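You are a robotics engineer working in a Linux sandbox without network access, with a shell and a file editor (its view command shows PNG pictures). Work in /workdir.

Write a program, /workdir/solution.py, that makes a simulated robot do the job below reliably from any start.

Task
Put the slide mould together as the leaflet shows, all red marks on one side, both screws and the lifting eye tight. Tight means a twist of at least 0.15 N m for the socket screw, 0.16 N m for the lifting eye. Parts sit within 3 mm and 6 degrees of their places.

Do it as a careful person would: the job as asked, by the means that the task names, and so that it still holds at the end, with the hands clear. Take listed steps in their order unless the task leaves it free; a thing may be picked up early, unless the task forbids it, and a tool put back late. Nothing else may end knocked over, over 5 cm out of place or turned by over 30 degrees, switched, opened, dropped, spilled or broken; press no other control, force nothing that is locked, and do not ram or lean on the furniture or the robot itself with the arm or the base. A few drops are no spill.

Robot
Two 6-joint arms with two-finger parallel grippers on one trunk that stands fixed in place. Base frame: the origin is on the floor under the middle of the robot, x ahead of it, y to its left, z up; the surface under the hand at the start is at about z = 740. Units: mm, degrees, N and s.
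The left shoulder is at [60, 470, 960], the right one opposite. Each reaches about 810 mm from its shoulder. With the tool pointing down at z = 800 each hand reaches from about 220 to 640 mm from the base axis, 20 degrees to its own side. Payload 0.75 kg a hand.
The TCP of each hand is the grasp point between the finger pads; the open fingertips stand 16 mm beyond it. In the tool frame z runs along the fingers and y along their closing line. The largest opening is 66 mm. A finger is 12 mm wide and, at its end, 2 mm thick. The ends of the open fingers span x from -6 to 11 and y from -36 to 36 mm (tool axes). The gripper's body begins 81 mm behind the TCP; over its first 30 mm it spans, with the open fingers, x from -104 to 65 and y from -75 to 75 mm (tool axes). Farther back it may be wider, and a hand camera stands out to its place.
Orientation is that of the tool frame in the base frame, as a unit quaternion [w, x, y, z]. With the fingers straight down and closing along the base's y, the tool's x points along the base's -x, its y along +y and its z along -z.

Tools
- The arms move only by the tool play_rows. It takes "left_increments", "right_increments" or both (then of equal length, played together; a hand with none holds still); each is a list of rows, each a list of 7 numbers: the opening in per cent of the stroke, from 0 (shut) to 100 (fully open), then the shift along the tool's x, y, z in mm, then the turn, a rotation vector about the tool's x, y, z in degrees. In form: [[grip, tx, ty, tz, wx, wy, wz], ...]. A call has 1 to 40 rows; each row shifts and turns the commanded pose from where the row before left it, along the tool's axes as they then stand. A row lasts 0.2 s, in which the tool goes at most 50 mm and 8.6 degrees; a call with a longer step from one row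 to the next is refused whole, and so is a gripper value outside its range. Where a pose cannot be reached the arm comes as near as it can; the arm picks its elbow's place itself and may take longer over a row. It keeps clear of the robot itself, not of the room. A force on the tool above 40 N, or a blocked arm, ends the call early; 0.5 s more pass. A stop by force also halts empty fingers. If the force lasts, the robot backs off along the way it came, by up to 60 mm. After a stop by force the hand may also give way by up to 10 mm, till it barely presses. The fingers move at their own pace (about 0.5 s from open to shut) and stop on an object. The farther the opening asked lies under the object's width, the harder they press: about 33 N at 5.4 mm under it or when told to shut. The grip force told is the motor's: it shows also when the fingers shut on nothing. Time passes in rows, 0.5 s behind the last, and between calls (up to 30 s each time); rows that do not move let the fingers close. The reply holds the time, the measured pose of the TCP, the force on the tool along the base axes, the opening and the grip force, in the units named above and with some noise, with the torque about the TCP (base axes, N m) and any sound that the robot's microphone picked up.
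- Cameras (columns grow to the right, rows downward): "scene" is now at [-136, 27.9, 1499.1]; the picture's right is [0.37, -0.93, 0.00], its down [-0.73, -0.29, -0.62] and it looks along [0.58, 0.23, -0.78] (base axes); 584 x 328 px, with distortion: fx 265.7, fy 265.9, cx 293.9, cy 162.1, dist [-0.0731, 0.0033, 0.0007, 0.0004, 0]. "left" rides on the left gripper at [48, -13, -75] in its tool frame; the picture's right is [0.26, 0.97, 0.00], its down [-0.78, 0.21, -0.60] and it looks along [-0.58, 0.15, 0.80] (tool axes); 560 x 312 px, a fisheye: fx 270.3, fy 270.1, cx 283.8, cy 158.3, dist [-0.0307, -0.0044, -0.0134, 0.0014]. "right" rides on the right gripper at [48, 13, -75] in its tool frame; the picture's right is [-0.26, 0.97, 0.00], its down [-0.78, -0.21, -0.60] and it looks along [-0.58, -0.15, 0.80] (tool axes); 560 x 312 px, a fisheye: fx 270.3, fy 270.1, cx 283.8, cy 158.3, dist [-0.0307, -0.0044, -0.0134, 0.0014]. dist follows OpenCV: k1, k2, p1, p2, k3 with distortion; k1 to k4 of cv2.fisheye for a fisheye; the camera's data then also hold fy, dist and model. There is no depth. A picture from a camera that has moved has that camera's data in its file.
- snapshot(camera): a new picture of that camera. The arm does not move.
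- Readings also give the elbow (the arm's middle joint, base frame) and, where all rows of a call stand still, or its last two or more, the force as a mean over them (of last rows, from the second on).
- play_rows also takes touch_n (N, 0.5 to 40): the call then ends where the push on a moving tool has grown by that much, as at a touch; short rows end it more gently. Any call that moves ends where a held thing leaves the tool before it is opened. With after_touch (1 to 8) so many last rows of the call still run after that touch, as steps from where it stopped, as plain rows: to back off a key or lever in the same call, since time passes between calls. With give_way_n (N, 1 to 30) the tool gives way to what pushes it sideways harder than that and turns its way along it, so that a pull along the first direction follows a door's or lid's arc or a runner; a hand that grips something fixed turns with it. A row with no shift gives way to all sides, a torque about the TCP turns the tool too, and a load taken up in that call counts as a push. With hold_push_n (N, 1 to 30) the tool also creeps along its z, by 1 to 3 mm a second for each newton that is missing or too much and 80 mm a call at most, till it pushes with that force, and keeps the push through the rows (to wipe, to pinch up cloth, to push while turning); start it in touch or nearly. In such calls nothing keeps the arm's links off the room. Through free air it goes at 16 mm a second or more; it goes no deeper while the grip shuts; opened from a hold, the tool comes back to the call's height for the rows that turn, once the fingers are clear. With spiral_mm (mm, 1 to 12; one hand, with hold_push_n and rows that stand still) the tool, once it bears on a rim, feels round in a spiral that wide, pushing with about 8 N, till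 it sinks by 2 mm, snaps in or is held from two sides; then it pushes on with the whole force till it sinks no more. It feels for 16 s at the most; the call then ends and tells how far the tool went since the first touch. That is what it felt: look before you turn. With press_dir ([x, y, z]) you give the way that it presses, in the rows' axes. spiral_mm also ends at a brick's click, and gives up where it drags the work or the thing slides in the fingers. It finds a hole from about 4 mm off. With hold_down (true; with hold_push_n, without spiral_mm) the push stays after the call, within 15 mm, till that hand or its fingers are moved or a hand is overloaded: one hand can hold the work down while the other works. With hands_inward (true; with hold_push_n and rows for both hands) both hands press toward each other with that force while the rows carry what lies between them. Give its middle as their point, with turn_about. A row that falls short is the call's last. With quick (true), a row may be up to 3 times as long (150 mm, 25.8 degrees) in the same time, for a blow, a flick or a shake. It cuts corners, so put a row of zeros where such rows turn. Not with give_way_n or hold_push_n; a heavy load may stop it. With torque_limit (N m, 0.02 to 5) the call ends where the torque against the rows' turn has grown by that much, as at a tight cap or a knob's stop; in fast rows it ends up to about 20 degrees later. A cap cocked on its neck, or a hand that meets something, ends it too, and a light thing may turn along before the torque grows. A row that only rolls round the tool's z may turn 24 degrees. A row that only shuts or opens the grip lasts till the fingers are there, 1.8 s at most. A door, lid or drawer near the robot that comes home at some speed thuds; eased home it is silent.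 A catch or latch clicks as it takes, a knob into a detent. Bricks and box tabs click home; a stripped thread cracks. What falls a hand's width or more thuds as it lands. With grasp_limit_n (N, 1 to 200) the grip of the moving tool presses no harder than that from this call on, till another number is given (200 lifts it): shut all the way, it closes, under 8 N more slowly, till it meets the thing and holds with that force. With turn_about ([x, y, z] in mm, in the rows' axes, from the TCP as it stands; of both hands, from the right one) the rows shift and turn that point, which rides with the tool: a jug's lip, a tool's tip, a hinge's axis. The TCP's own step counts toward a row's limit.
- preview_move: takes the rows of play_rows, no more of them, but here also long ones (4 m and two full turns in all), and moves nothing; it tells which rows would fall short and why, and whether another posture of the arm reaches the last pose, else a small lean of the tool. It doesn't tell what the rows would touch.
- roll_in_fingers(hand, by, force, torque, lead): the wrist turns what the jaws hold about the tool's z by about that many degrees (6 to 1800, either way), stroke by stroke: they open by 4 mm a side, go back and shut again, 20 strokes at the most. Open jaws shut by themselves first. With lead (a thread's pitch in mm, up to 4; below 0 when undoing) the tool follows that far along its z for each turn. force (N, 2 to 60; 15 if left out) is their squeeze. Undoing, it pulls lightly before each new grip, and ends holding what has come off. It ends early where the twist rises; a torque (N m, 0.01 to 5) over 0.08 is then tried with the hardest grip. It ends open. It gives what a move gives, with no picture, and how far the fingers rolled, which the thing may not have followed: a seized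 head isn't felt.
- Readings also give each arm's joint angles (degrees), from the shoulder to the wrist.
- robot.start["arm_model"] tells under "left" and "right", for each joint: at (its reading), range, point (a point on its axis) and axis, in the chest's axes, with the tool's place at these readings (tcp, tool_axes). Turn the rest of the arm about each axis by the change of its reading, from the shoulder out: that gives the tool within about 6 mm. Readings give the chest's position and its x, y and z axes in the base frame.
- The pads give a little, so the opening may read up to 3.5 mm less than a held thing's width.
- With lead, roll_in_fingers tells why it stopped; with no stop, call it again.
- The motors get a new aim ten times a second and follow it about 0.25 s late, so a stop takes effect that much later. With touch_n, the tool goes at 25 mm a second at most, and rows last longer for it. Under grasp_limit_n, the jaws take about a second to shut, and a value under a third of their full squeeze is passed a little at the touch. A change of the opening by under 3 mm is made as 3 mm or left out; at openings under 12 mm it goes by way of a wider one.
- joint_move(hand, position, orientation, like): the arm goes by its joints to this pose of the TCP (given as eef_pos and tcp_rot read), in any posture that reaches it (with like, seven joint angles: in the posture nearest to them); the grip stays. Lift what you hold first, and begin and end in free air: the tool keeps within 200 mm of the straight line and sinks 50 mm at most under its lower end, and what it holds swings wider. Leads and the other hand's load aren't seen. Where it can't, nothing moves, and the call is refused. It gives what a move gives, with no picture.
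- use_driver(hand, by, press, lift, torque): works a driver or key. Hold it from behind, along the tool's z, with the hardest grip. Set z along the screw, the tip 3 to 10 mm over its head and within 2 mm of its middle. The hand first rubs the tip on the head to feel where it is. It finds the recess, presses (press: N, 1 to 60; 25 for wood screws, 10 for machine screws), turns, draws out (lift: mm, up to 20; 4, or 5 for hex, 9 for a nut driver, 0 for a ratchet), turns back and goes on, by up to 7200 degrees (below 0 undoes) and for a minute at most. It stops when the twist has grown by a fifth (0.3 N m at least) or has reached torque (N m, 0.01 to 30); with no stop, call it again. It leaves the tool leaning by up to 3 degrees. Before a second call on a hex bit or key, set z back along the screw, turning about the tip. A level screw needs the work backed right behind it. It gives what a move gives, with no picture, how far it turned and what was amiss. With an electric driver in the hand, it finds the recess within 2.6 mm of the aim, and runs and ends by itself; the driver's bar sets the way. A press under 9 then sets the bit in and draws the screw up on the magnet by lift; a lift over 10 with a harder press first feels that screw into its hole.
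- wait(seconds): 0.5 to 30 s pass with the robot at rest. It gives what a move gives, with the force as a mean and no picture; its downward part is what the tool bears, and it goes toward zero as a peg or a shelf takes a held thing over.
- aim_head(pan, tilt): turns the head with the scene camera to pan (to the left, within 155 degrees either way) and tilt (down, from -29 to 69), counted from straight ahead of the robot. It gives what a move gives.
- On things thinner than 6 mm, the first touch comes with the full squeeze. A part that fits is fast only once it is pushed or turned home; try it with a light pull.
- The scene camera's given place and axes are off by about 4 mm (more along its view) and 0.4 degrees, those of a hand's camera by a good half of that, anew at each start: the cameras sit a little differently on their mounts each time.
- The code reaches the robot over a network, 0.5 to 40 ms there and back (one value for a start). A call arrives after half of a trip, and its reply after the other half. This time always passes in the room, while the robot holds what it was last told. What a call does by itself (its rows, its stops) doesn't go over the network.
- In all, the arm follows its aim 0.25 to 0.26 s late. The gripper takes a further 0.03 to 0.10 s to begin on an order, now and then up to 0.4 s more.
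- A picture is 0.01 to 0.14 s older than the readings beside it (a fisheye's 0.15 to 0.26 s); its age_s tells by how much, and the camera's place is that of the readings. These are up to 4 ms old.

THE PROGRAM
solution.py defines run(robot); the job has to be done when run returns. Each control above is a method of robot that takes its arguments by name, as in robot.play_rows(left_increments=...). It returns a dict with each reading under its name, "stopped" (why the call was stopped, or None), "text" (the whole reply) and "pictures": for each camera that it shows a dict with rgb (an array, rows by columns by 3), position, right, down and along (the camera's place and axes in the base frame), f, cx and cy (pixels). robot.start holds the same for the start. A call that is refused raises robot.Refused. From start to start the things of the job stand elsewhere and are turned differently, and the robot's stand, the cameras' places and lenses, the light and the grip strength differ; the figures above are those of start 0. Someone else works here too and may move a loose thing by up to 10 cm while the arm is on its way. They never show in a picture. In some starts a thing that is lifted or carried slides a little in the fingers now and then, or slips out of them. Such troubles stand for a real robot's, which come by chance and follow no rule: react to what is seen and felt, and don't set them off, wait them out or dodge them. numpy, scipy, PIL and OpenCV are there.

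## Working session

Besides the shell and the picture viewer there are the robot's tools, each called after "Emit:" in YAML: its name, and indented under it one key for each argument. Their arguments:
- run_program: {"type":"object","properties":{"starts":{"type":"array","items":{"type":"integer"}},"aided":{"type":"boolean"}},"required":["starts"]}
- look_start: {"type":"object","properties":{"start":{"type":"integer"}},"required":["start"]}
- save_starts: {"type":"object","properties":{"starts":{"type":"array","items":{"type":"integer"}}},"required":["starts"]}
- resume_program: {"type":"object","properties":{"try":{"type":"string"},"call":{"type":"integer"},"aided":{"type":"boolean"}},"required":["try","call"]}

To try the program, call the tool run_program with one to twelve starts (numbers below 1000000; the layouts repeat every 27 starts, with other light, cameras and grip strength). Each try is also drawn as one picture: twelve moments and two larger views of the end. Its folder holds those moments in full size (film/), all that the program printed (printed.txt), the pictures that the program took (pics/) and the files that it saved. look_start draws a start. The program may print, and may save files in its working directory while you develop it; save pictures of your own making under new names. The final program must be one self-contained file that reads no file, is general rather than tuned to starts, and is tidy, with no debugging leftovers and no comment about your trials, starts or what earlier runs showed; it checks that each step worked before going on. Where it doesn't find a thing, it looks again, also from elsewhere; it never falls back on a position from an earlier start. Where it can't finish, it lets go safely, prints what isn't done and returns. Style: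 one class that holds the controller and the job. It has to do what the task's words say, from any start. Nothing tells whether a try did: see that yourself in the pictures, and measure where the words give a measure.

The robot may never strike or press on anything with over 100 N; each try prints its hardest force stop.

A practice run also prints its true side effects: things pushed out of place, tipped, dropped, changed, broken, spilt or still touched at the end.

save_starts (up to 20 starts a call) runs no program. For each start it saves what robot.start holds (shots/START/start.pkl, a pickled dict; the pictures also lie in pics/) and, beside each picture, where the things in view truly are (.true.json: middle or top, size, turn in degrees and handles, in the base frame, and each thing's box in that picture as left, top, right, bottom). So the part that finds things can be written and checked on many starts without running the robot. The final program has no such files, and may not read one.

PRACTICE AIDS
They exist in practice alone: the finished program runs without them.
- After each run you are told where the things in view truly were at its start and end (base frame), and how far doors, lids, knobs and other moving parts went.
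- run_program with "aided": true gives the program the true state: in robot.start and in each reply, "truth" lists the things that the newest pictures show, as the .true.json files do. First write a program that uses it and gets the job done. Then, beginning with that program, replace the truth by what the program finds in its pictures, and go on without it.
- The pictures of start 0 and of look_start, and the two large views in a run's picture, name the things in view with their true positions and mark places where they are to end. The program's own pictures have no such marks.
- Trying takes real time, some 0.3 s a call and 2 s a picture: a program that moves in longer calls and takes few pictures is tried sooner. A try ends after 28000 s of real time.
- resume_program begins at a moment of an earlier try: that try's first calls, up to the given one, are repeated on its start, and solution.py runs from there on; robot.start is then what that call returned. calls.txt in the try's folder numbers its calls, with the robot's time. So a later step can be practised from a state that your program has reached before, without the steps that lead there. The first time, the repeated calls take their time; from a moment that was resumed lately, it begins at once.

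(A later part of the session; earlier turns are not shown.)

View /workdir/v/a.png

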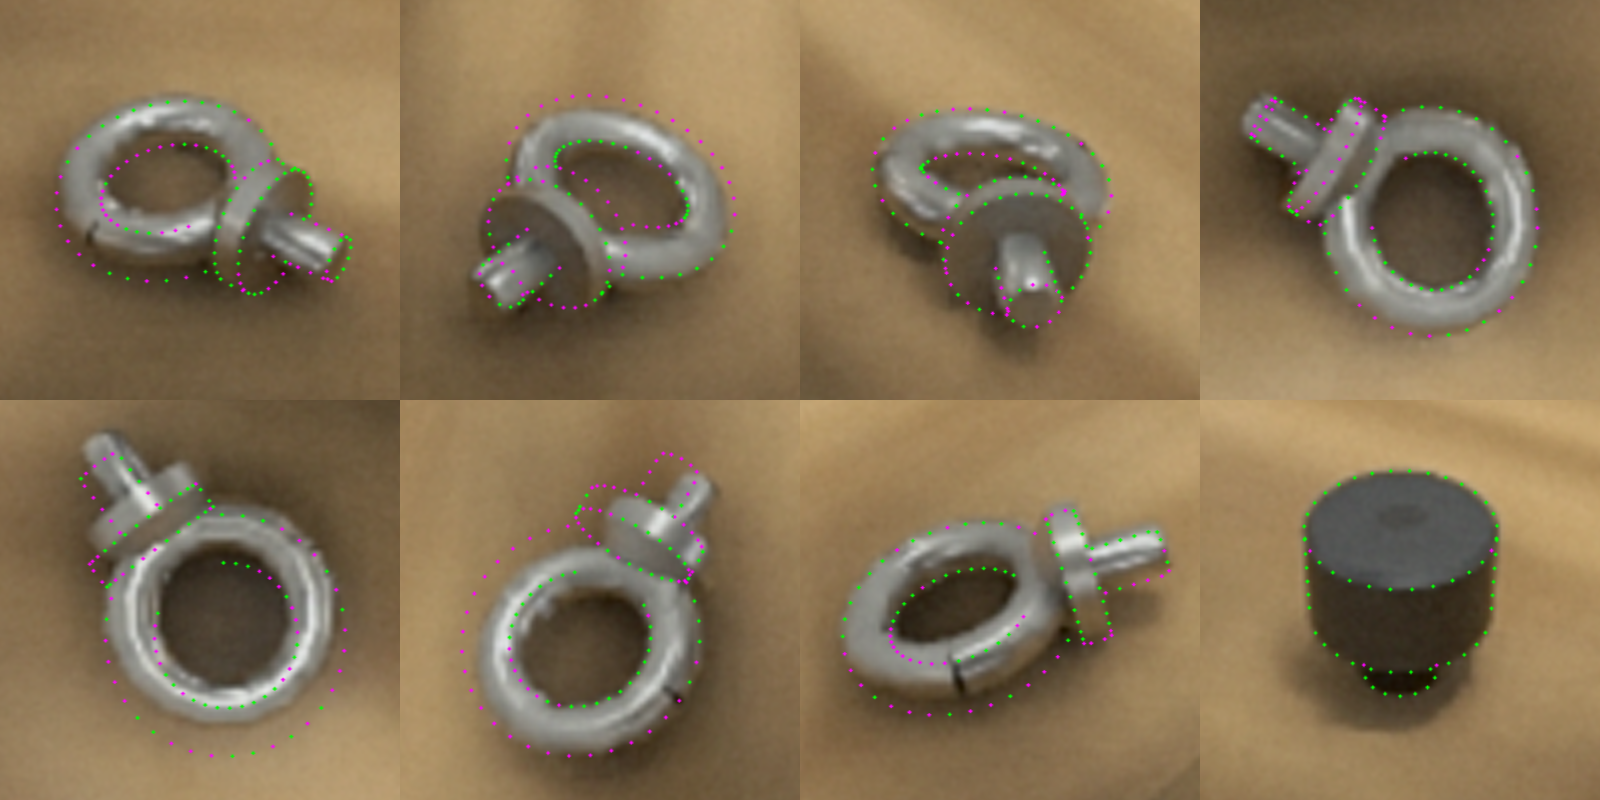

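```bash
cd /workdir; ls; ls dev src runs; wc -l src/* dev/*.py
```

```text
dev
pics
runs
shots
solution.py
src
start0
v
dev:
bundle.py
cal1.py
cal2.py
cal_left.pkl
cam.py
dbg.py
e1.py
fing.pkl
fing0.py
fing1.py
fing2.py
geo1.py
geo2.py
geo3.py
geo4.py
geo5.py
kin.py
lib0.py
load.py
mont.py

runs:
003_start1
004_start0
005_start0
006_start1
007_start0
007_start4
008_start0

src:
a_geom.py
b_shapes.py
c_vision.py
  171 src/a_geom.py
  165 src/b_shapes.py
  189 src/c_vision.py
   37 dev/bundle.py
   10 dev/cal1.py
   20 dev/cal2.py
   26 dev/cam.py
   31 dev/dbg.py
   37 dev/e1.py
   12 dev/fing0.py
   22 dev/fing1.py
   55 dev/fing2.py
   49 dev/geo1.py
   24 dev/geo2.py
   61 dev/geo3.py
    5 dev/geo4.py
   23 dev/geo5.py
   21 dev/kin.py
   91 dev/lib0.py
    2 dev/load.py
   12 dev/mont.py
 1063 total
```

```bash
cd /workdir; cat src/a_geom.py src/b_shapes.py
```

```text
import cv2
import numpy as np
from scipy.interpolate import CubicSpline
from scipy.optimize import least_squares
from scipy.spatial import ConvexHull
from scipy.spatial.transform import Rotation

# ---------------------------------------------------------------- frames

X, Y, Z = np.eye(3)


def turn(vector):
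    """Rotation matrix of a rotation vector in degrees."""
    return cv2.Rodrigues(np.radians(np.asarray(vector, float)))[0]


def turn_of(matrix):
    """Rotation vector, in degrees, of a rotation matrix or a frame."""
    return Rotation.from_matrix(matrix[:3, :3]).as_rotvec(degrees=True)


def frame(place=(0, 0, 0), axes=None):
    out = np.eye(4)
    out[:3, 3] = place
    if axes is not None:
        out[:3, :3] = axes
    return out


def flat(x, y, z, yaw=0.0):
    """An upright frame."""
    return frame((x, y, z), turn(Z * yaw))


def inverse(pose):
    return frame(-pose[:3, :3].T @ pose[:3, 3], pose[:3, :3].T)


def carry(pose, points):
    return np.asarray(points, float) @ pose[:3, :3].T + pose[:3, 3]


def moved(pose, step):
    """The frame after a shift (mm) and a turn (degrees) along its own axes."""
    return pose @ frame(step[:3], turn(step[3:]))


def step_between(start, end):
    gap = inverse(start) @ end
    return np.r_[gap[:3, 3], turn_of(gap)]


def shifted(pose, shift):
    return frame(pose[:3, 3] + shift, pose[:3, :3])


def heading(vector):
    return float(np.degrees(np.arctan2(vector[1], vector[0])))


def yaw_of(pose):
    return heading(pose[:2, 0])


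def wrap(angle):
    return (angle + 180) % 360 - 180


def unit(vector):
    return vector / (np.linalg.norm(vector, axis=-1, keepdims=True) + 1e-12)


def angle_between(a, b):
    return float(np.degrees(np.arccos(np.clip(unit(a) @ unit(b), -1, 1))))


# ---------------------------------------------------------------- shapes

def circle(x, y, radius, count=20):
    angles = np.arange(count) * 2 * np.pi / count
    return np.c_[x + radius * np.cos(angles), y + radius * np.sin(angles)]


def box(x0, x1, y0, y1):
    return np.array([(x0, y0), (x1, y0), (x1, y1), (x0, y1)], float)


def lifted(outline, z):
    return np.c_[outline, np.full(len(outline), float(z))]


def planes_of(points):
    """Bounding planes (outward normal, offset) of the convex hull of points."""
    return np.unique(ConvexHull(points).equations.round(4), axis=0)


def blocked(eye, points, planes, margin):
    """Which sight lines from eye to the points pass through a convex solid grown by margin."""
    start = planes[:, :3] @ eye + planes[:, 3] - margin
    slope = (points - eye) @ planes[:, :3].T
    slope[np.abs(slope) < 1e-9] = 1e-9
    crossing = -start / slope
    enter = np.where(slope < 0, crossing, 0).max(1)
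    leave = np.where(slope > 0, crossing, 1).min(1)
    return enter < leave


class Shape:
    """The edges by which a thing shows in a picture, and the solids by which it hides others."""

    def __init__(self):
        self.edges = np.zeros((0, 13))      # point, tangent, normals of both faces, shade
        self.rods = []                      # upright round surfaces: x, y, radius and height at both ends
        self.solids = []

    def line(self, outline, z, kind='top', gap=5.0, shade=0):
        """Adds a closed counter-clockwise outline. shade: +1 if darker inside, -1 if lighter."""
        for a, b in zip(outline, np.roll(outline, -1, 0)):
            length = np.linalg.norm(b - a)
            count = max(1, int(round(length / gap)))
            along = np.r_[(b - a) / length, 0]
            side = np.cross(along, Z)
            faces = {'top': (Z, side), 'mark': (Z, Z), 'foot': (side, side)}[kind]
            points = lifted(a + (b - a) * ((np.arange(count) + 0.5) / count)[:, None], z)
            rest = np.tile(np.r_[along, faces[0], faces[1], shade], (count, 1))
            self.edges = np.vstack([self.edges, np.c_[points, rest]])

    def ring(self, x, y, z, radius, kind='mark', shade=0):
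        count = int(np.clip(3 * radius, 12, 30))
        self.line(circle(x, y, radius / np.cos(np.pi / count), count), z, kind, 99, shade)

    def block(self, outline, z0, z1, gap=5.0, solid=True):
        self.line(outline, z1, 'top', gap)
        self.line(outline, z0, 'foot', 2 * gap)
        if solid:
            self.solid(outline, z0, z1)

    def solid(self, outline, z0, z1):
        self.solids.append(planes_of(np.vstack([lifted(outline, z0), lifted(outline, z1)])))

    def rod(self, x, y, radius, z0, z1, top_radius=None, top=True, foot=True):
        top_radius = top_radius or radius
        self.rods.append((x, y, radius, z0, top_radius, z1))
        self.solids.append(planes_of(np.vstack([lifted(circle(x, y, radius, 12), z0),
                                                lifted(circle(x, y, top_radius, 12), z1)])))
        if top:
            self.ring(x, y, z1, top_radius, 'top')
        if foot:
            self.ring(x, y, z0, radius, 'foot')

    def facing(self, eye):
        """Points, tangents and shades of the edges that face an eye given in the shape's frame."""
        sight = unit(eye - self.edges[:, :3])
        front = np.maximum((sight * self.edges[:, 6:9]).sum(1), (sight * self.edges[:, 9:12]).sum(1)) > 0.12
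        rows = [self.edges[front][:, [0, 1, 2, 3, 4, 5, 12]]]
        for x, y, r0, z0, r1, z1 in self.rods:
            reach = np.hypot(eye[0] - x, eye[1] - y)
            cosine = (r0 + (r1 - r0) * (eye[2] - z0) / (z1 - z0)) / max(reach, 1e-6)
            if abs(cosine) > 0.8:
                continue
            count = max(2, int((z1 - z0) / 2))
            share = ((np.arange(count) + 0.5) / count)[:, None]
            for sign in (-1, 1):
                angle = np.arctan2(eye[1] - y, eye[0] - x) + sign * np.arccos(cosine)
                a = np.array([x + r0 * np.cos(angle), y + r0 * np.sin(angle), z0])
                b = np.array([x + r1 * np.cos(angle), y + r1 * np.sin(angle), z1])
                rows.append(np.c_[a + (b - a) * share, np.tile(np.r_[unit(b - a), 0], (count, 1))])
        return np.vstack(rows)


class Fingers(Shape):
    """Both fingers in the tool frame at a given opening; they show by their outline."""

    def __init__(self, opening):
        super().__init__()
        blade = [(8.17, 0, 15.6), (-1.85, 0, 15.85), (8.17, 1, 15.6), (-1.85, 1, 15.85),
                 (19, 4.6, -42), (20, 25.5, -42), (-22.1, 5.5, -42), (-22.1, 20, -42)]
        knuckle = [(18.47 + 8.72 * np.cos(a), y, -50.1 + 9.27 * np.sin(a))
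                   for a in np.arange(24) * np.pi / 12 for y in (5, 25.3)]
        root = [(-22.1, 5.5, -42), (-22.1, 20, -42), (-33.7, 8.7, -75), (-33.7, 20, -75),
                (19, 25.5, -75), (19, 6, -75), (19, 25.5, -55), (19, 6, -55)]
        self.pieces = [(np.array(piece) + (0.5, opening / 2, 0.25)) * (1, side, 1)
                       for side in (1, -1) for piece in (blade, knuckle, root)]
        self.solids = [planes_of(piece) for piece in self.pieces]

    def facing(self, eye):
        ahead = unit(-eye)
        across = unit(np.cross(ahead, Y))
        rows = []
        for index in (0, 1, 3, 4):
            piece = self.pieces[index]
            image = (piece - eye) / ((piece - eye) @ ahead)[:, None]
            hull = piece[ConvexHull(np.c_[image @ across, image @ np.cross(ahead, across)]).vertices]
            for a, b in zip(hull, np.roll(hull, -1, 0)):
                count = max(1, int(np.linalg.norm(b - a) / 1.5))
                points = a + (b - a) * ((np.arange(count) + 0.5) / count)[:, None]
                keep = points[:, 0] > (17 if index in (1, 4) else -99)
                for other, planes in enumerate(self.solids):
                    if other != index:
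                        keep &= ~blocked(eye, eye + 4 * (points - eye), planes, 0.7)
                rows.append(np.c_[points, np.tile(np.r_[unit(b - a), -1], (count, 1))][keep])
        return np.vstack(rows)

    def screens(self, mount, margin=0.9):
        """The fingers' solids in the frame of a camera at mount."""
        return [np.c_[p[:, :3] @ mount[:3, :3], p[:, 3] + p[:, :3] @ mount[:3, 3] - margin] for p in self.solids]


class Eye(Shape):
    """The lifting eye: stem along z from 0 up, ring in the x-z plane."""

    def __init__(self, stem=11.0, collar=5.0, centre=33.0, major=15.0, minor=3.9, wide=10.0, thin=3.9):
        super().__init__()
        self.rod(0, 0, thin, 0, stem, top=False, foot=False)
        self.rod(0, 0, wide, stem, stem + collar, foot=False)
        for radius, z in ((thin, 0), (wide, stem)):
            first = len(self.edges)
            self.ring(0, 0, z, radius, 'top')
            self.edges[first:, 6:9] = -Z
        self.minor = minor
        angles = np.radians(np.arange(-55, 236, 10))
        self.spine = np.c_[major * np.cos(angles), 0 * angles, centre + major * np.sin(angles)]
        self.along = np.c_[-np.sin(angles), 0 * angles, np.cos(angles)]
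        corners = 0.8 * minor * np.vstack([np.eye(3), -np.eye(3)])
        self.solids += [planes_of(np.vstack([a + corners, b + corners]))
                        for a, b in zip(self.spine[:-4:4], self.spine[4::4])]

    def facing(self, eye):
        side = self.minor * unit(np.cross(self.along, eye - self.spine))
        return np.vstack([super().facing(eye)]
                         + [np.c_[self.spine + sign * side, self.along, np.zeros(len(side))] for sign in (-1, 1)])


def sole(half, count=72):
    """A smooth closed outline, mirrored about x, through points from the toe to the heel."""
    half = np.array(half, float)
    points = np.vstack([half, (half * (1, -1))[-2::-1]])
    run = np.r_[0, np.cumsum(np.linalg.norm(np.diff(points, axis=0), axis=1))]
    return CubicSpline(run, points, bc_type='periodic')(np.arange(count) * run[-1] / count)


def plate_shape(height, pin_radius, screw_radius, solid=True):
    shape = Shape()
    shape.block(box(-115, 115, -60, 60), 0, height, solid=solid)
    for x, y in PIN_HOLES:
        shape.ring(x, y, height, pin_radius, shade=1)
    for x, y in SCREW_HOLES:
        shape.ring(x, y, height, screw_radius, shade=1)
    shape.line(box(-80, -40.2, -57.8, -50.1), height, 'mark', 3)
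    return shape


def make_shapes():
    """Every part has its origin in the middle of its underside, and +x toward the toe."""
    shapes = {name: Shape() for name in ('insert', 'core', 'rack', 'pin', 'screw', 'washer', 'size plug',
                                         'date plug', 'bush', 'key rest')}
    shapes['base'] = base = plate_shape(25, 5.9, 3.7)
    for x in (-20, 52):
        base.rod(x, 0, 2.9, 25, 31, top=False)

    shapes['cavity plate'] = cavity = plate_shape(26, 6.5, 4.2, solid=False)
    hollow = sole([(76, 0), (71.3, 15), (58, 25.9), (35, 30.6), (5, 27.9), (-25, 23.6), (-50, 23.5),
                   (-65, 20.5), (-74.2, 11), (-76, 0)])
    cavity.line(hollow, 26, 'mark', 99, 1)
    for outline in (box(-89, -76, -7.5, 7.5), box(76, 89, -7.5, 7.5)):
        cavity.line(outline, 26, 'mark', 2.5)
    x, y = np.abs(cavity.edges[:, :2].T)
    cavity.edges = cavity.edges[(x < 70) | (x > 77) | (y > 8.5)]
    for side in (-1, 1):
        cavity.solid(box(-115, 115, 30.6, 60) * (1, side), 0, 26)
        cavity.solid(np.array([(-115, 23.6), (-25, 23.6), (20, 30.6), (-115, 31)]) * (1, side), 0, 26)
        cavity.solid(box(76, 115, -31, 31) * (side, 1), 0, 19)
        cavity.solid(box(89, 115, -31, 31) * (side, 1), 0, 26)

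    shapes['top plate'] = top = plate_shape(12, 6.5, 4.25)
    top.ring(*BUSH_HOLE, 12, 6.25, shade=1)
    top.ring(*EYE_HOLE, 12, 3.8, shade=1)
    top.block(box(-17, 53, -28, 28), 12, 30)

    insert = shapes['insert']
    outline = sole([(75, 0), (70.1, 15), (58, 26.3), (35, 29.7), (5, 27.4), (-25, 22.7), (-50, 22.7),
                    (-65, 19.6), (-73.5, 11), (-75, 0)])
    insert.line(outline, 9, 'top', 99)
    insert.line(outline[::2], 0, 'foot', 99)
    for x, radius in ((-49, 9.2), (-20, 3.1), (18, 7.2), (52, 3.1)):
        insert.ring(x, 0, 9, radius, shade=1)
    insert.solid(outline[::3][outline[::3, 0] > -26], 0, 9)
    insert.solid(outline[::3][outline[::3, 0] < -15], 0, 9)

    core = shapes['core']
    outline = sole([(69.5, 0), (65, 13), (56, 20.2), (35, 23.5), (5, 21.3), (-25, 17.2), (-50, 16.6),
                    (-61, 14.6), (-67.5, 8), (-69, 0)])
    core.line(outline, 9, 'top', 99)
    core.line(outline[::2], 0, 'foot', 99)
    core.edges = core.edges[np.abs(core.edges[:, 1]) > 7]
    first = len(core.edges)
    core.block(box(-88, 88, -6.4, 6.4), 2.5, 9, 2.5)
    core.edges = core.edges[(np.arange(len(core.edges)) < first) | (np.abs(core.edges[:, 0]) > 70)]
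    dome = circle(0, 0, 1, 30) * (27, 20)
    core.line(dome + (19, 0), 9, 'foot', 99)
    core.solid(outline[::3][outline[::3, 0] > -26], 0, 9)
    core.solid(outline[::3][outline[::3, 0] < -15], 0, 9)
    core.solids.append(planes_of(np.vstack([lifted(dome[::3] * np.sqrt(1 - u * u) + (19, 0), 9 + 18 * u)
                                            for u in (0, 0.4, 0.7, 0.97)])))

    rack = shapes['rack']
    rack.block(box(-105, 105, -80, 80), 0, 22, 6)
    rack.ring(25, 0, 22, 6.25, shade=1)
    rack.ring(75, 0, 22, 4.15, shade=1)
    for x in (-75, -25):
        rack.block(box(x - 3.5, x + 3.5, -72, -32), 22, 30, 4)

    shapes['pin'].rod(0, 0, 5.95, 0, 56, top=False, foot=False)
    shapes['pin'].rod(0, 0, 5.95, 56, 63, 3.5, foot=False)
    shapes['screw'].rod(0, 0, 3.95, 0, 45, top=False)
    shapes['screw'].rod(0, 0, 6.4, 45, 53)
    shapes['washer'].rod(0, 0, 8, 0, 1.6, foot=False)
    shapes['washer'].rods.clear()
    shapes['washer'].ring(0, 0, 1.6, 4.3)
    shapes['size plug'].rod(0, 0, 8.95, 0, 10)
    shapes['date plug'].rod(0, 0, 6.95, 0, 10)
    shapes['bush'].rod(0, 0, 5.95, 0, 11, top=False)
    shapes['bush'].rod(0, 0, 11.95, 11, 25.5)
    shapes['eye'] = Eye()
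    shapes['key rest'].solid(box(-52, 52, -37, 37), 0, 23)
    return shapes


TABLE = 740.0
PIN_HOLES = [(-100, -43), (-100, 43), (100, -43), (100, 43)]
SCREW_HOLES = [(0, -46), (0, 46)]
BUSH_HOLE, EYE_HOLE = (-45, 0), (85, 0)
SHAPES = make_shapes()
```

```bash
cd /workdir; cat src/c_vision.py dev/lib0.py dev/load.py dev/dbg.py
```

```text
# ---------------------------------------------------------------- pictures

class Body:
    """A shape at a pose, with the spread (mm, degrees, own axes) of that pose."""

    def __init__(self, shape, pose, spread=(0,) * 6, use=True):
        self.shape, self.pose, self.spread, self.use = shape, pose, np.array(spread, float), use
        self.score = 0.0
        self.seen = 0


class View:
    """One picture with its camera, and the fitting of shapes to its edges."""

    def __init__(self, data):
        self.data = data
        self.rgb = np.asarray(data['rgb'])
        axes = np.array([data['right'], data['down'], data['along']], float).T
        self.pose = frame(data['position'], Rotation.from_matrix(axes).as_matrix())
        self.fisheye = data['model'] == 'fisheye'
        self.screens = []                   # convex solids, in the camera's frame, that hide what lies behind
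        level = cv2.GaussianBlur(np.sqrt(self.rgb.astype(np.float32) + 8) * 12, (0, 0), 0.7)
        self.slopes = [cv2.Sobel(level, cv2.CV_32F, 1 - i, i, scale=0.125) for i in (0, 1)]
        self.maps = None

    def project(self, points):
        """Pixels of points in the camera's frame."""
        data, k = self.data, self.data['dist']
        x, y, z = points[..., 0], points[..., 1], points[..., 2]
        if self.fisheye:
            radius = np.hypot(x, y) + 1e-9
            angle = np.arctan2(radius, z)
            t = np.minimum(angle, 1.2) ** 2
            scale = angle * (1 + t * (k[0] + t * (k[1] + t * (k[2] + t * k[3])))) / radius
            u, v = x * scale, y * scale
        else:
            x, y = x / np.maximum(z, 1), y / np.maximum(z, 1)
            t = np.minimum(x * x + y * y, 3)
            scale = 1 + t * (k[0] + t * (k[1] + t * k[4]))
            u = x * scale + 2 * k[2] * x * y + k[3] * (t + 2 * x * x)
            v = y * scale + 2 * k[3] * x * y + k[2] * (t + 2 * y * y)
        return np.stack([u * data['f'] + data['cx'], v * data['fy'] + data['cy']], -1)

    def inside(self, pixels, border=3):
        height, width = self.rgb.shape[:2]
        u, v = pixels[..., 0], pixels[..., 1]
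        good = (u > border) & (u < width - 1 - border) & (v > border) & (v < height - 1 - border)
        if self.fisheye:
            good &= np.hypot(u - self.data['cx'], v - self.data['cy']) < 0.95 * self.data['f']
        return good

    def colours(self, points):
        """The picture's colours at a grid of points in the base frame."""
        pixels = self.project(carry(inverse(self.pose), points)).astype(np.float32)
        return cv2.remap(self.rgb, pixels[..., 0], pixels[..., 1], cv2.INTER_CUBIC).astype(np.float32)

    def clear(self, points, bodies=(), own=None):
        """Which points of the base frame are in the picture and not hidden."""
        local = carry(inverse(self.pose), points)
        good = self.inside(self.project(local))
        for planes in self.screens:
            good &= ~blocked(np.zeros(3), local, planes, 0)
        for body in bodies:
            back = inverse(body.pose)
            eye, there = carry(back, self.pose[:3, 3]), carry(back, points)
            there = there + 0.8 * unit(eye - there)
            for planes in body.shape.solids:
                good &= ~blocked(eye, there, planes, -0.35 if body is own else 0)
        return good

    def visible(self, body, bodies):
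        edges = body.shape.facing(carry(inverse(body.pose), self.pose[:3, 3]))
        return edges[self.clear(carry(body.pose, edges[:, :3]), bodies, body)]

    def trace(self, pose, edges):
        """Camera-frame points, pixels and unit normals in the picture of a body's edges."""
        local = inverse(self.pose) @ pose
        points = carry(local, edges[:, :3])
        pixels = self.project(points)
        along = unit(self.project(points + 0.1 * edges[:, 3:6] @ local[:3, :3].T) - pixels)
        return points, pixels, np.c_[-along[:, 1], along[:, 0]]

    def match(self, pixels, normals, shades, width):
        """Offset along each normal, and strength (0 to 1), of the best edge within about width pixels."""
        reach = int(np.ceil(2 * width + 1.5))
        steps = np.arange(-reach, reach + 0.1, 0.5)
        grid = (pixels[:, None] + steps[:, None] * normals[:, None]).astype(np.float32)
        gx, gy = (cv2.remap(s, grid[..., 0], grid[..., 1], cv2.INTER_CUBIC) for s in self.slopes)
        nx, ny = normals[:, 0, None, None], normals[:, 1, None, None]
        across, along = gx * nx + gy * ny, gy * nx - gx * ny
        power = np.sqrt((across ** 2).mean(2))
        strength = np.clip(power - 0.8 * np.sqrt((along ** 2).mean(2)) - 0.8, 0, None)
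        strength = strength / (strength + 2.5) * (across.sum(2) * shades[:, None] >= 0)
        left, middle, right = power[:, :-2], power[:, 1:-1], power[:, 2:]
        peak = (middle > left) & (middle >= right)
        offsets = steps[1:-1] + 0.25 * (right - left) / np.maximum(2 * middle - left - right, 1e-6) * peak
        strength = strength[:, 1:-1] * peak
        best = (strength * np.exp(-0.5 * (offsets / width) ** 2)).argmax(1)
        rows = np.arange(len(best))
        return offsets[rows, best], strength[rows, best]

    def fit(self, bodies, spread=(0,) * 6, widths=(4, 3, 2, 1.5, 1, 0.8, 0.7), pivot=None):
        """Moves the bodies and the camera, each within its spread, till edges and picture agree.

        The camera turns about pivot, a frame given in the camera's own. Returns the share of edges found."""
        pivot = np.eye(4) if pivot is None else pivot
        used = [body for body in bodies if body.use]
        spreads = np.concatenate([spread] + [body.spread for body in used])
        free = spreads > 0
        total = np.zeros(len(spreads))
        for index, width in enumerate(widths):
            if index % 3 == 0:
                edges = [self.visible(body, bodies) for body in used]
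            normal = np.diag(1 / np.where(free, spreads, 1) ** 2)
            pull = -normal @ total
            for slot, (body, rows) in enumerate(zip(used, edges), 1):
                body.seen, body.score = len(rows), 0.0
                if not len(rows):
                    continue
                points, pixels, normals = self.trace(body.pose, rows)
                offsets, strength = self.match(pixels, normals, rows[:, 6], width)
                body.score = float(np.mean(np.minimum(1, 2 * strength) * np.exp(-0.5 * (offsets / 0.8) ** 2)))
                weights = strength / (1 + (offsets / (0.7 * width)) ** 2) ** 2 / (0.8 * width + 0.2) ** 2
                gain = np.stack([((self.project(points + 0.05 * axis) - pixels) * normals).sum(1) / 0.05
                                 for axis in np.eye(3)], 1)
                own = gain @ self.pose[:3, :3].T @ body.pose[:3, :3]
                eye = gain @ pivot[:3, :3]
                jacobian = np.zeros((len(rows), len(total)))
                jacobian[:, :6] = -np.c_[eye, np.radians(np.cross(carry(inverse(pivot), points), eye))]
                jacobian[:, 6 * slot:6 * slot + 6] = np.c_[own, np.radians(np.cross(rows[:, :3], own))]
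                jacobian *= free
                normal += jacobian.T @ (jacobian * weights[:, None])
                pull += jacobian.T @ (weights * offsets)
            step = np.linalg.solve(normal, pull) * free
            total += step
            self.pose = moved(self.pose @ pivot, step[:6]) @ inverse(pivot)
            for slot, body in enumerate(used, 1):
                body.pose = moved(body.pose, step[6 * slot:6 * slot + 6])
        self.normal = normal
        return sum(body.score * body.seen for body in used) / max(1, sum(body.seen for body in used))

    def edge_maps(self):
        """Edge strength in eight directions, thinned and then spread for a coarse search."""
        if self.maps is None:
            gx, gy = self.slopes
            xx, xy, yy = (gx * gx).mean(2), (gx * gy).mean(2), (gy * gy).mean(2)
            angle = 0.5 * np.arctan2(2 * xy, xx - yy)
            power = np.sqrt(np.hypot(xx - yy, 2 * xy))
            v, u = np.indices(power.shape, np.float32)
            for sign in (-1, 1):
                beside = cv2.remap(power, u + sign * np.cos(angle), v + sign * np.sin(angle), cv2.INTER_LINEAR)
                power = power * (power >= beside)
            power = np.clip(power - 1.2, 0, None)
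            power = power / (power + 2.5)
            self.maps = []
            for index in range(8):
                layer = (power * np.cos(angle - index * np.pi / 8) ** 8).astype(np.float32)
                layer = cv2.GaussianBlur(cv2.dilate(layer, np.ones((3, 3))), (0, 0), 1.2)
                self.maps.append(layer - 0.7 * cv2.blur(layer, (21, 21)))
            self.maps = np.array(self.maps)
        return self.maps

    def search(self, body, bodies, reach, yaws, count=4):
        """The most promising poses of a body within reach (mm) in its own plane, turned by one of yaws."""
        maps = self.edge_maps()
        pitch = 1.6 * np.linalg.norm(body.pose[:3, 3] - self.pose[:3, 3]) / self.data['f']
        pitch = max(pitch, reach / 28)
        span = np.arange(-int(reach / pitch), int(reach / pitch) + 1) * pitch
        shifts = np.stack([*np.meshgrid(span, span), np.zeros((len(span),) * 2)], -1).reshape(-1, 3)
        others = [other for other in bodies if other is not body]
        found = []
        for yaw in yaws:
            trial = Body(body.shape, moved(body.pose, np.r_[0, 0, 0, 0, 0, yaw]))
            edges = self.visible(trial, others + [trial])
            if len(edges) < 6:
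                continue
            edges = edges[np.linspace(0, len(edges) - 1, min(len(edges), 130)).astype(int)]
            points, _, normals = self.trace(trial.pose, edges)
            layer = np.round(np.arctan2(normals[:, 1], normals[:, 0]) * 8 / np.pi).astype(int) % 8
            pixels = self.project(points + (shifts @ trial.pose[:3, :3].T @ self.pose[:3, :3])[:, None])
            good = self.inside(pixels)
            pixels = np.round(pixels * good[..., None]).astype(int)
            scores = (maps[layer, pixels[..., 1], pixels[..., 0]] * good).mean(1).reshape(len(span), -1)
            peaks = np.flatnonzero(scores >= cv2.dilate(scores, np.ones((5, 5))))
            found += [(scores.flat[i], moved(trial.pose, np.r_[shifts[i], 0, 0, 0]))
                      for i in peaks[np.argsort(-scores.flat[peaks])[:count]]]
        return [pose for _, pose in sorted(found, key=lambda item: -item[0])[:count]]


import numpy as np, cv2, pickle, time
from scipy.spatial.transform import Rotation as Rot
np.set_printoptions(precision=2,suppress=True,linewidth=160)
def q2R(q): return Rot.from_quat([q[1],q[2],q[3],q[0]]).as_matrix()
def R2q(R):
    q=Rot.from_matrix(R).as_quat(); return [float(q[3]),float(q[0]),float(q[1]),float(q[2])]
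def Rz(a): return Rot.from_euler('z',a,degrees=True).as_matrix()
def Ry(a): return Rot.from_euler('y',a,degrees=True).as_matrix()
def Rx(a): return Rot.from_euler('x',a,degrees=True).as_matrix()
DOWN=np.diag([-1.,1,-1])
class Bot:
    def __init__(s,robot):
        s.r=robot; s.last=robot.start; s.log=[]; s.n=0
        s.cmd={h:s.pose(h) for h in('left','right')}; s.grip={'left':100,'right':100}
    def pose(s,h,rep=None):
        rep=rep or s.last
        return np.array(rep[h+'_eef_pos'],float),q2R(rep[h+'_tcp_rot'])
    def call(s,name,**k):
        rep=getattr(s.r,name)(**k)
        if 'left_eef_pos' in rep: s.last=rep
        s.log.append((name,k,rep)); return rep
    def rows(s,h,p,R,step=40,rstep=8,grip=None,frm=None):
        p0,R0=frm or s.cmd[h]
        rv=Rot.from_matrix(R0.T@R).as_rotvec(degrees=True)
        n=int(max(1,np.ceil(np.linalg.norm(p-p0)/step),np.ceil(np.linalg.norm(rv)/rstep)))
        out=[];Rc=R0
        g=s.grip[h] if grip is None else grip
        for i in range(n):
            d=Rc.T@(p-p0)/n
            out.append([g,*map(float,d),*map(float,rv/n)]); Rc=Rc@Rot.from_rotvec(rv/n,degrees=True).as_matrix()
        return out
    def move(s,h,p,R=None,step=40,rstep=8,grip=None,still=0,**k):
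        p=np.array(p,float); R=s.cmd[h][1] if R is None else R
        if grip is not None: s.grip[h]=grip
        rows=s.rows(h,p,R,step,rstep)+[[s.grip[h],0,0,0,0,0,0]]*still
        while rows:
            rep=s.call('play_rows',**{h+'_increments':rows[:40]},**k); rows=rows[40:]
            if rep['stopped']: break
        s.cmd[h]=(p,R)
        pm,Rm=s.pose(h)
        print(h,'to',p,'err',pm-p,Rot.from_matrix(Rm@R.T).as_rotvec(degrees=True),'F',rep[h+'_ft_force'],rep['stopped'],list(rep.get('pictures',{}) or {}))
        return rep
    def snap(s,c):
        return s.call('snapshot',camera=c)
    def save(s):
        pickle.dump((s.r.start,s.log),open('log.pkl','wb'))
SH={'left':np.array([60,470,960.]),'right':np.array([60,-470,960.])}
LO=np.array([-175,-104,2,-175,-105,-175.]);HI=np.array([175,70,178,175,126,175.])
def fk(h,q):
    s=-1 if h=='left' else 1
    R=Rz(s*q[0])@Ry(q[1]); p=SH[h]+R@[59.5,0,300]
    R=R@Ry(q[2]); p=p+R@[0,0,300]
    R=R@Rz(s*q[3])@Ry(q[4])@Rz(s*q[5])
    return p+R@[0,0,199.75],R
def ik(h,p,R):
    s=-1 if h=='left' else 1
    w=p-R[:,2]*199.75-SH[h]; a=np.degrees(np.arctan2(w[1],w[0])); r=np.hypot(w[0],w[1]); d=np.hypot(r,w[2])
    L1=np.hypot(59.5,300);L2=300;off=np.degrees(np.arctan2(59.5,300))
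    c=(d*d-L1*L1-L2*L2)/(2*L1*L2)
    if abs(c)>1: return None
    e=np.arccos(c); q2=np.degrees(np.arctan2(r,w[2])-np.arctan2(L2*np.sin(e),L1+L2*c))-off; q3=np.degrees(e)+off
    M=(Rz(a)@Ry(q2+q3)).T@R
    q5=np.degrees(np.arccos(np.clip(M[2,2],-1,1)));q4=np.degrees(np.arctan2(M[1,2],M[0,2]));q6=np.degrees(np.arctan2(M[2,1],-M[2,0]))
    q=np.array([s*a,q2,q3,s*q4,q5,s*q6])
    return q if (q>LO).all() and (q<HI).all() else None
def joints(rep,h): return np.delete(np.array(rep[h+'_joint angles']),2)
CAMP={'left':np.array([48,-13,-75.]),'right':np.array([48,13,-75.])}
CAMD={'left':np.array([-.58,.15,.8]),'right':np.array([-.58,-.15,.8])}
def lookpose(h,t,dist,tilt,roll=0,az=None):
    t=np.array(t,float);d=t-SH[h]; az=np.degrees(np.arctan2(d[1],d[0])) if az is None else az
    R=Rz(az)@Ry(-tilt)@DOWN@Rz(roll)
    return t-R@(CAMP[h]+CAMD[h]*dist),R
def jmove(b,h,p,R):
    q=ik(h,p,R)
    if q is None: print('unreachable',h,p); return False
    q0=ik(h,*b.cmd[h]); n=int(np.ceil(np.abs(q-q0).max()/5))+1; rows=[]
    for i in range(1,n+1):
        pi,Ri=fk(h,q0+(q-q0)*i/n); rows+=b.rows(h,pi,Ri,48,8.4); b.cmd[h]=(pi,Ri)
    rows+=[[b.grip[h],0,0,0,0,0,0]]*2
    while rows:
        rep=b.call('play_rows',**{h+'_increments':rows[:40]}); rows=rows[40:]
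        if rep['stopped'] or 'reach' in rep['text']: print('!!',rep['stopped'],[l for l in rep['text'].split('\n') if 'reach' in l])
    print(h,p,'q',q,'dq',joints(rep,h)-q)
    return True
def ray(d,px):
    K=np.array([[d['f'],0,d['cx']],[0,d['fy'],d['cy']],[0,0,1]]);R=np.array([d['right'],d['down'],d['along']]).T
    px=np.array(px,float).reshape(-1,1,2)
    n=(cv2.fisheye.undistortPoints(px,K,np.array(d['dist'])) if d['model']=='fisheye' else cv2.undistortPoints(px,K,np.array(d['dist'])))[:,0]
    return np.c_[n,np.ones(len(n))]@R.T
def onz(d,px,z):
    r=ray(d,px);p=np.array(d['position']);return p+r*((z-p[2])/r[:,2:])
import glob
for f in sorted(glob.glob('src/[a-c]_*.py'))+['dev/dbg.py']: exec(open(f).read())
import pickle,sys,glob
np.set_printoptions(precision=2,suppress=True,linewidth=170)
def pics(run):
    st,log=pickle.load(open(run+'/log.pkl','rb')); out=[]; last=st
    for i,(n,k,r) in enumerate(log):
        if 'left_eef_pos' in r: last=r
        if n=='snapshot': out.append(dict(r['pictures'][k['camera']],cam=k['camera'],rep=last,truth=r.get('truth'),call=i))
    return out
def draw(v,bodies,s=2,gamma=0.8,crop=None):
    im=cv2.resize((255*(v.rgb/255.)**gamma).astype(np.uint8),None,fx=s,fy=s,interpolation=cv2.INTER_CUBIC)
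    for b in bodies:
        e=v.visible(b,bodies)
        if not len(e): continue
        _,px,n=v.trace(b.pose,e); o,st=v.match(px,n,e[:,6],.8)
        for p,oo,ss in zip(px,o,st):
            cv2.circle(im,tuple(np.round(((p+.5)*s-.5)*16).astype(int)),16 if s<4 else 20,(0,255,0) if abs(oo)<.8 and ss>.15 else (255,0,255),-1,cv2.LINE_AA,4)
    if crop is not None:
        c=v.project(carry(inverse(v.pose),crop[0])); im=cv2.getRectSubPix(im,(crop[1]*s,crop[2]*s),tuple(map(float,(c+.5)*s)))
    return np.ascontiguousarray(im[::-1,::-1]) if v.fisheye else im
def sheet(ims,cols,name='v/a.png',labels=None):
    ims=[i.copy() for i in ims]
    for i,l in zip(ims,labels or []): cv2.putText(i,str(l),(3,14),0,.5,(255,255,0),1)
    while len(ims)%cols: ims.append(np.zeros_like(ims[0]))
    cv2.imwrite(name,np.vstack([np.hstack(ims[i:i+cols]) for i in range(0,len(ims),cols)])[...,::-1])
def readpose(rep,h):
    q=rep[h+'_tcp_rot']; return frame(rep[h+'_eef_pos'],Rotation.from_quat([*q[1:],q[0]]).as_matrix())
def calib(d,rep,h,views=None):
    v=View(d);T=readpose(rep,h);m0=inverse(T)@v.pose;v.pose=m0.copy()
    b=Body(Fingers(rep[h+'_opening']),np.eye(4))
    s=v.fit([b],[2,2,3.5,.25,.25,.25],(16,12,9,6,4,3,2,1.5,1,1,.8,.8))
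    return v.pose,step_between(m0,v.pose),s,m0
```

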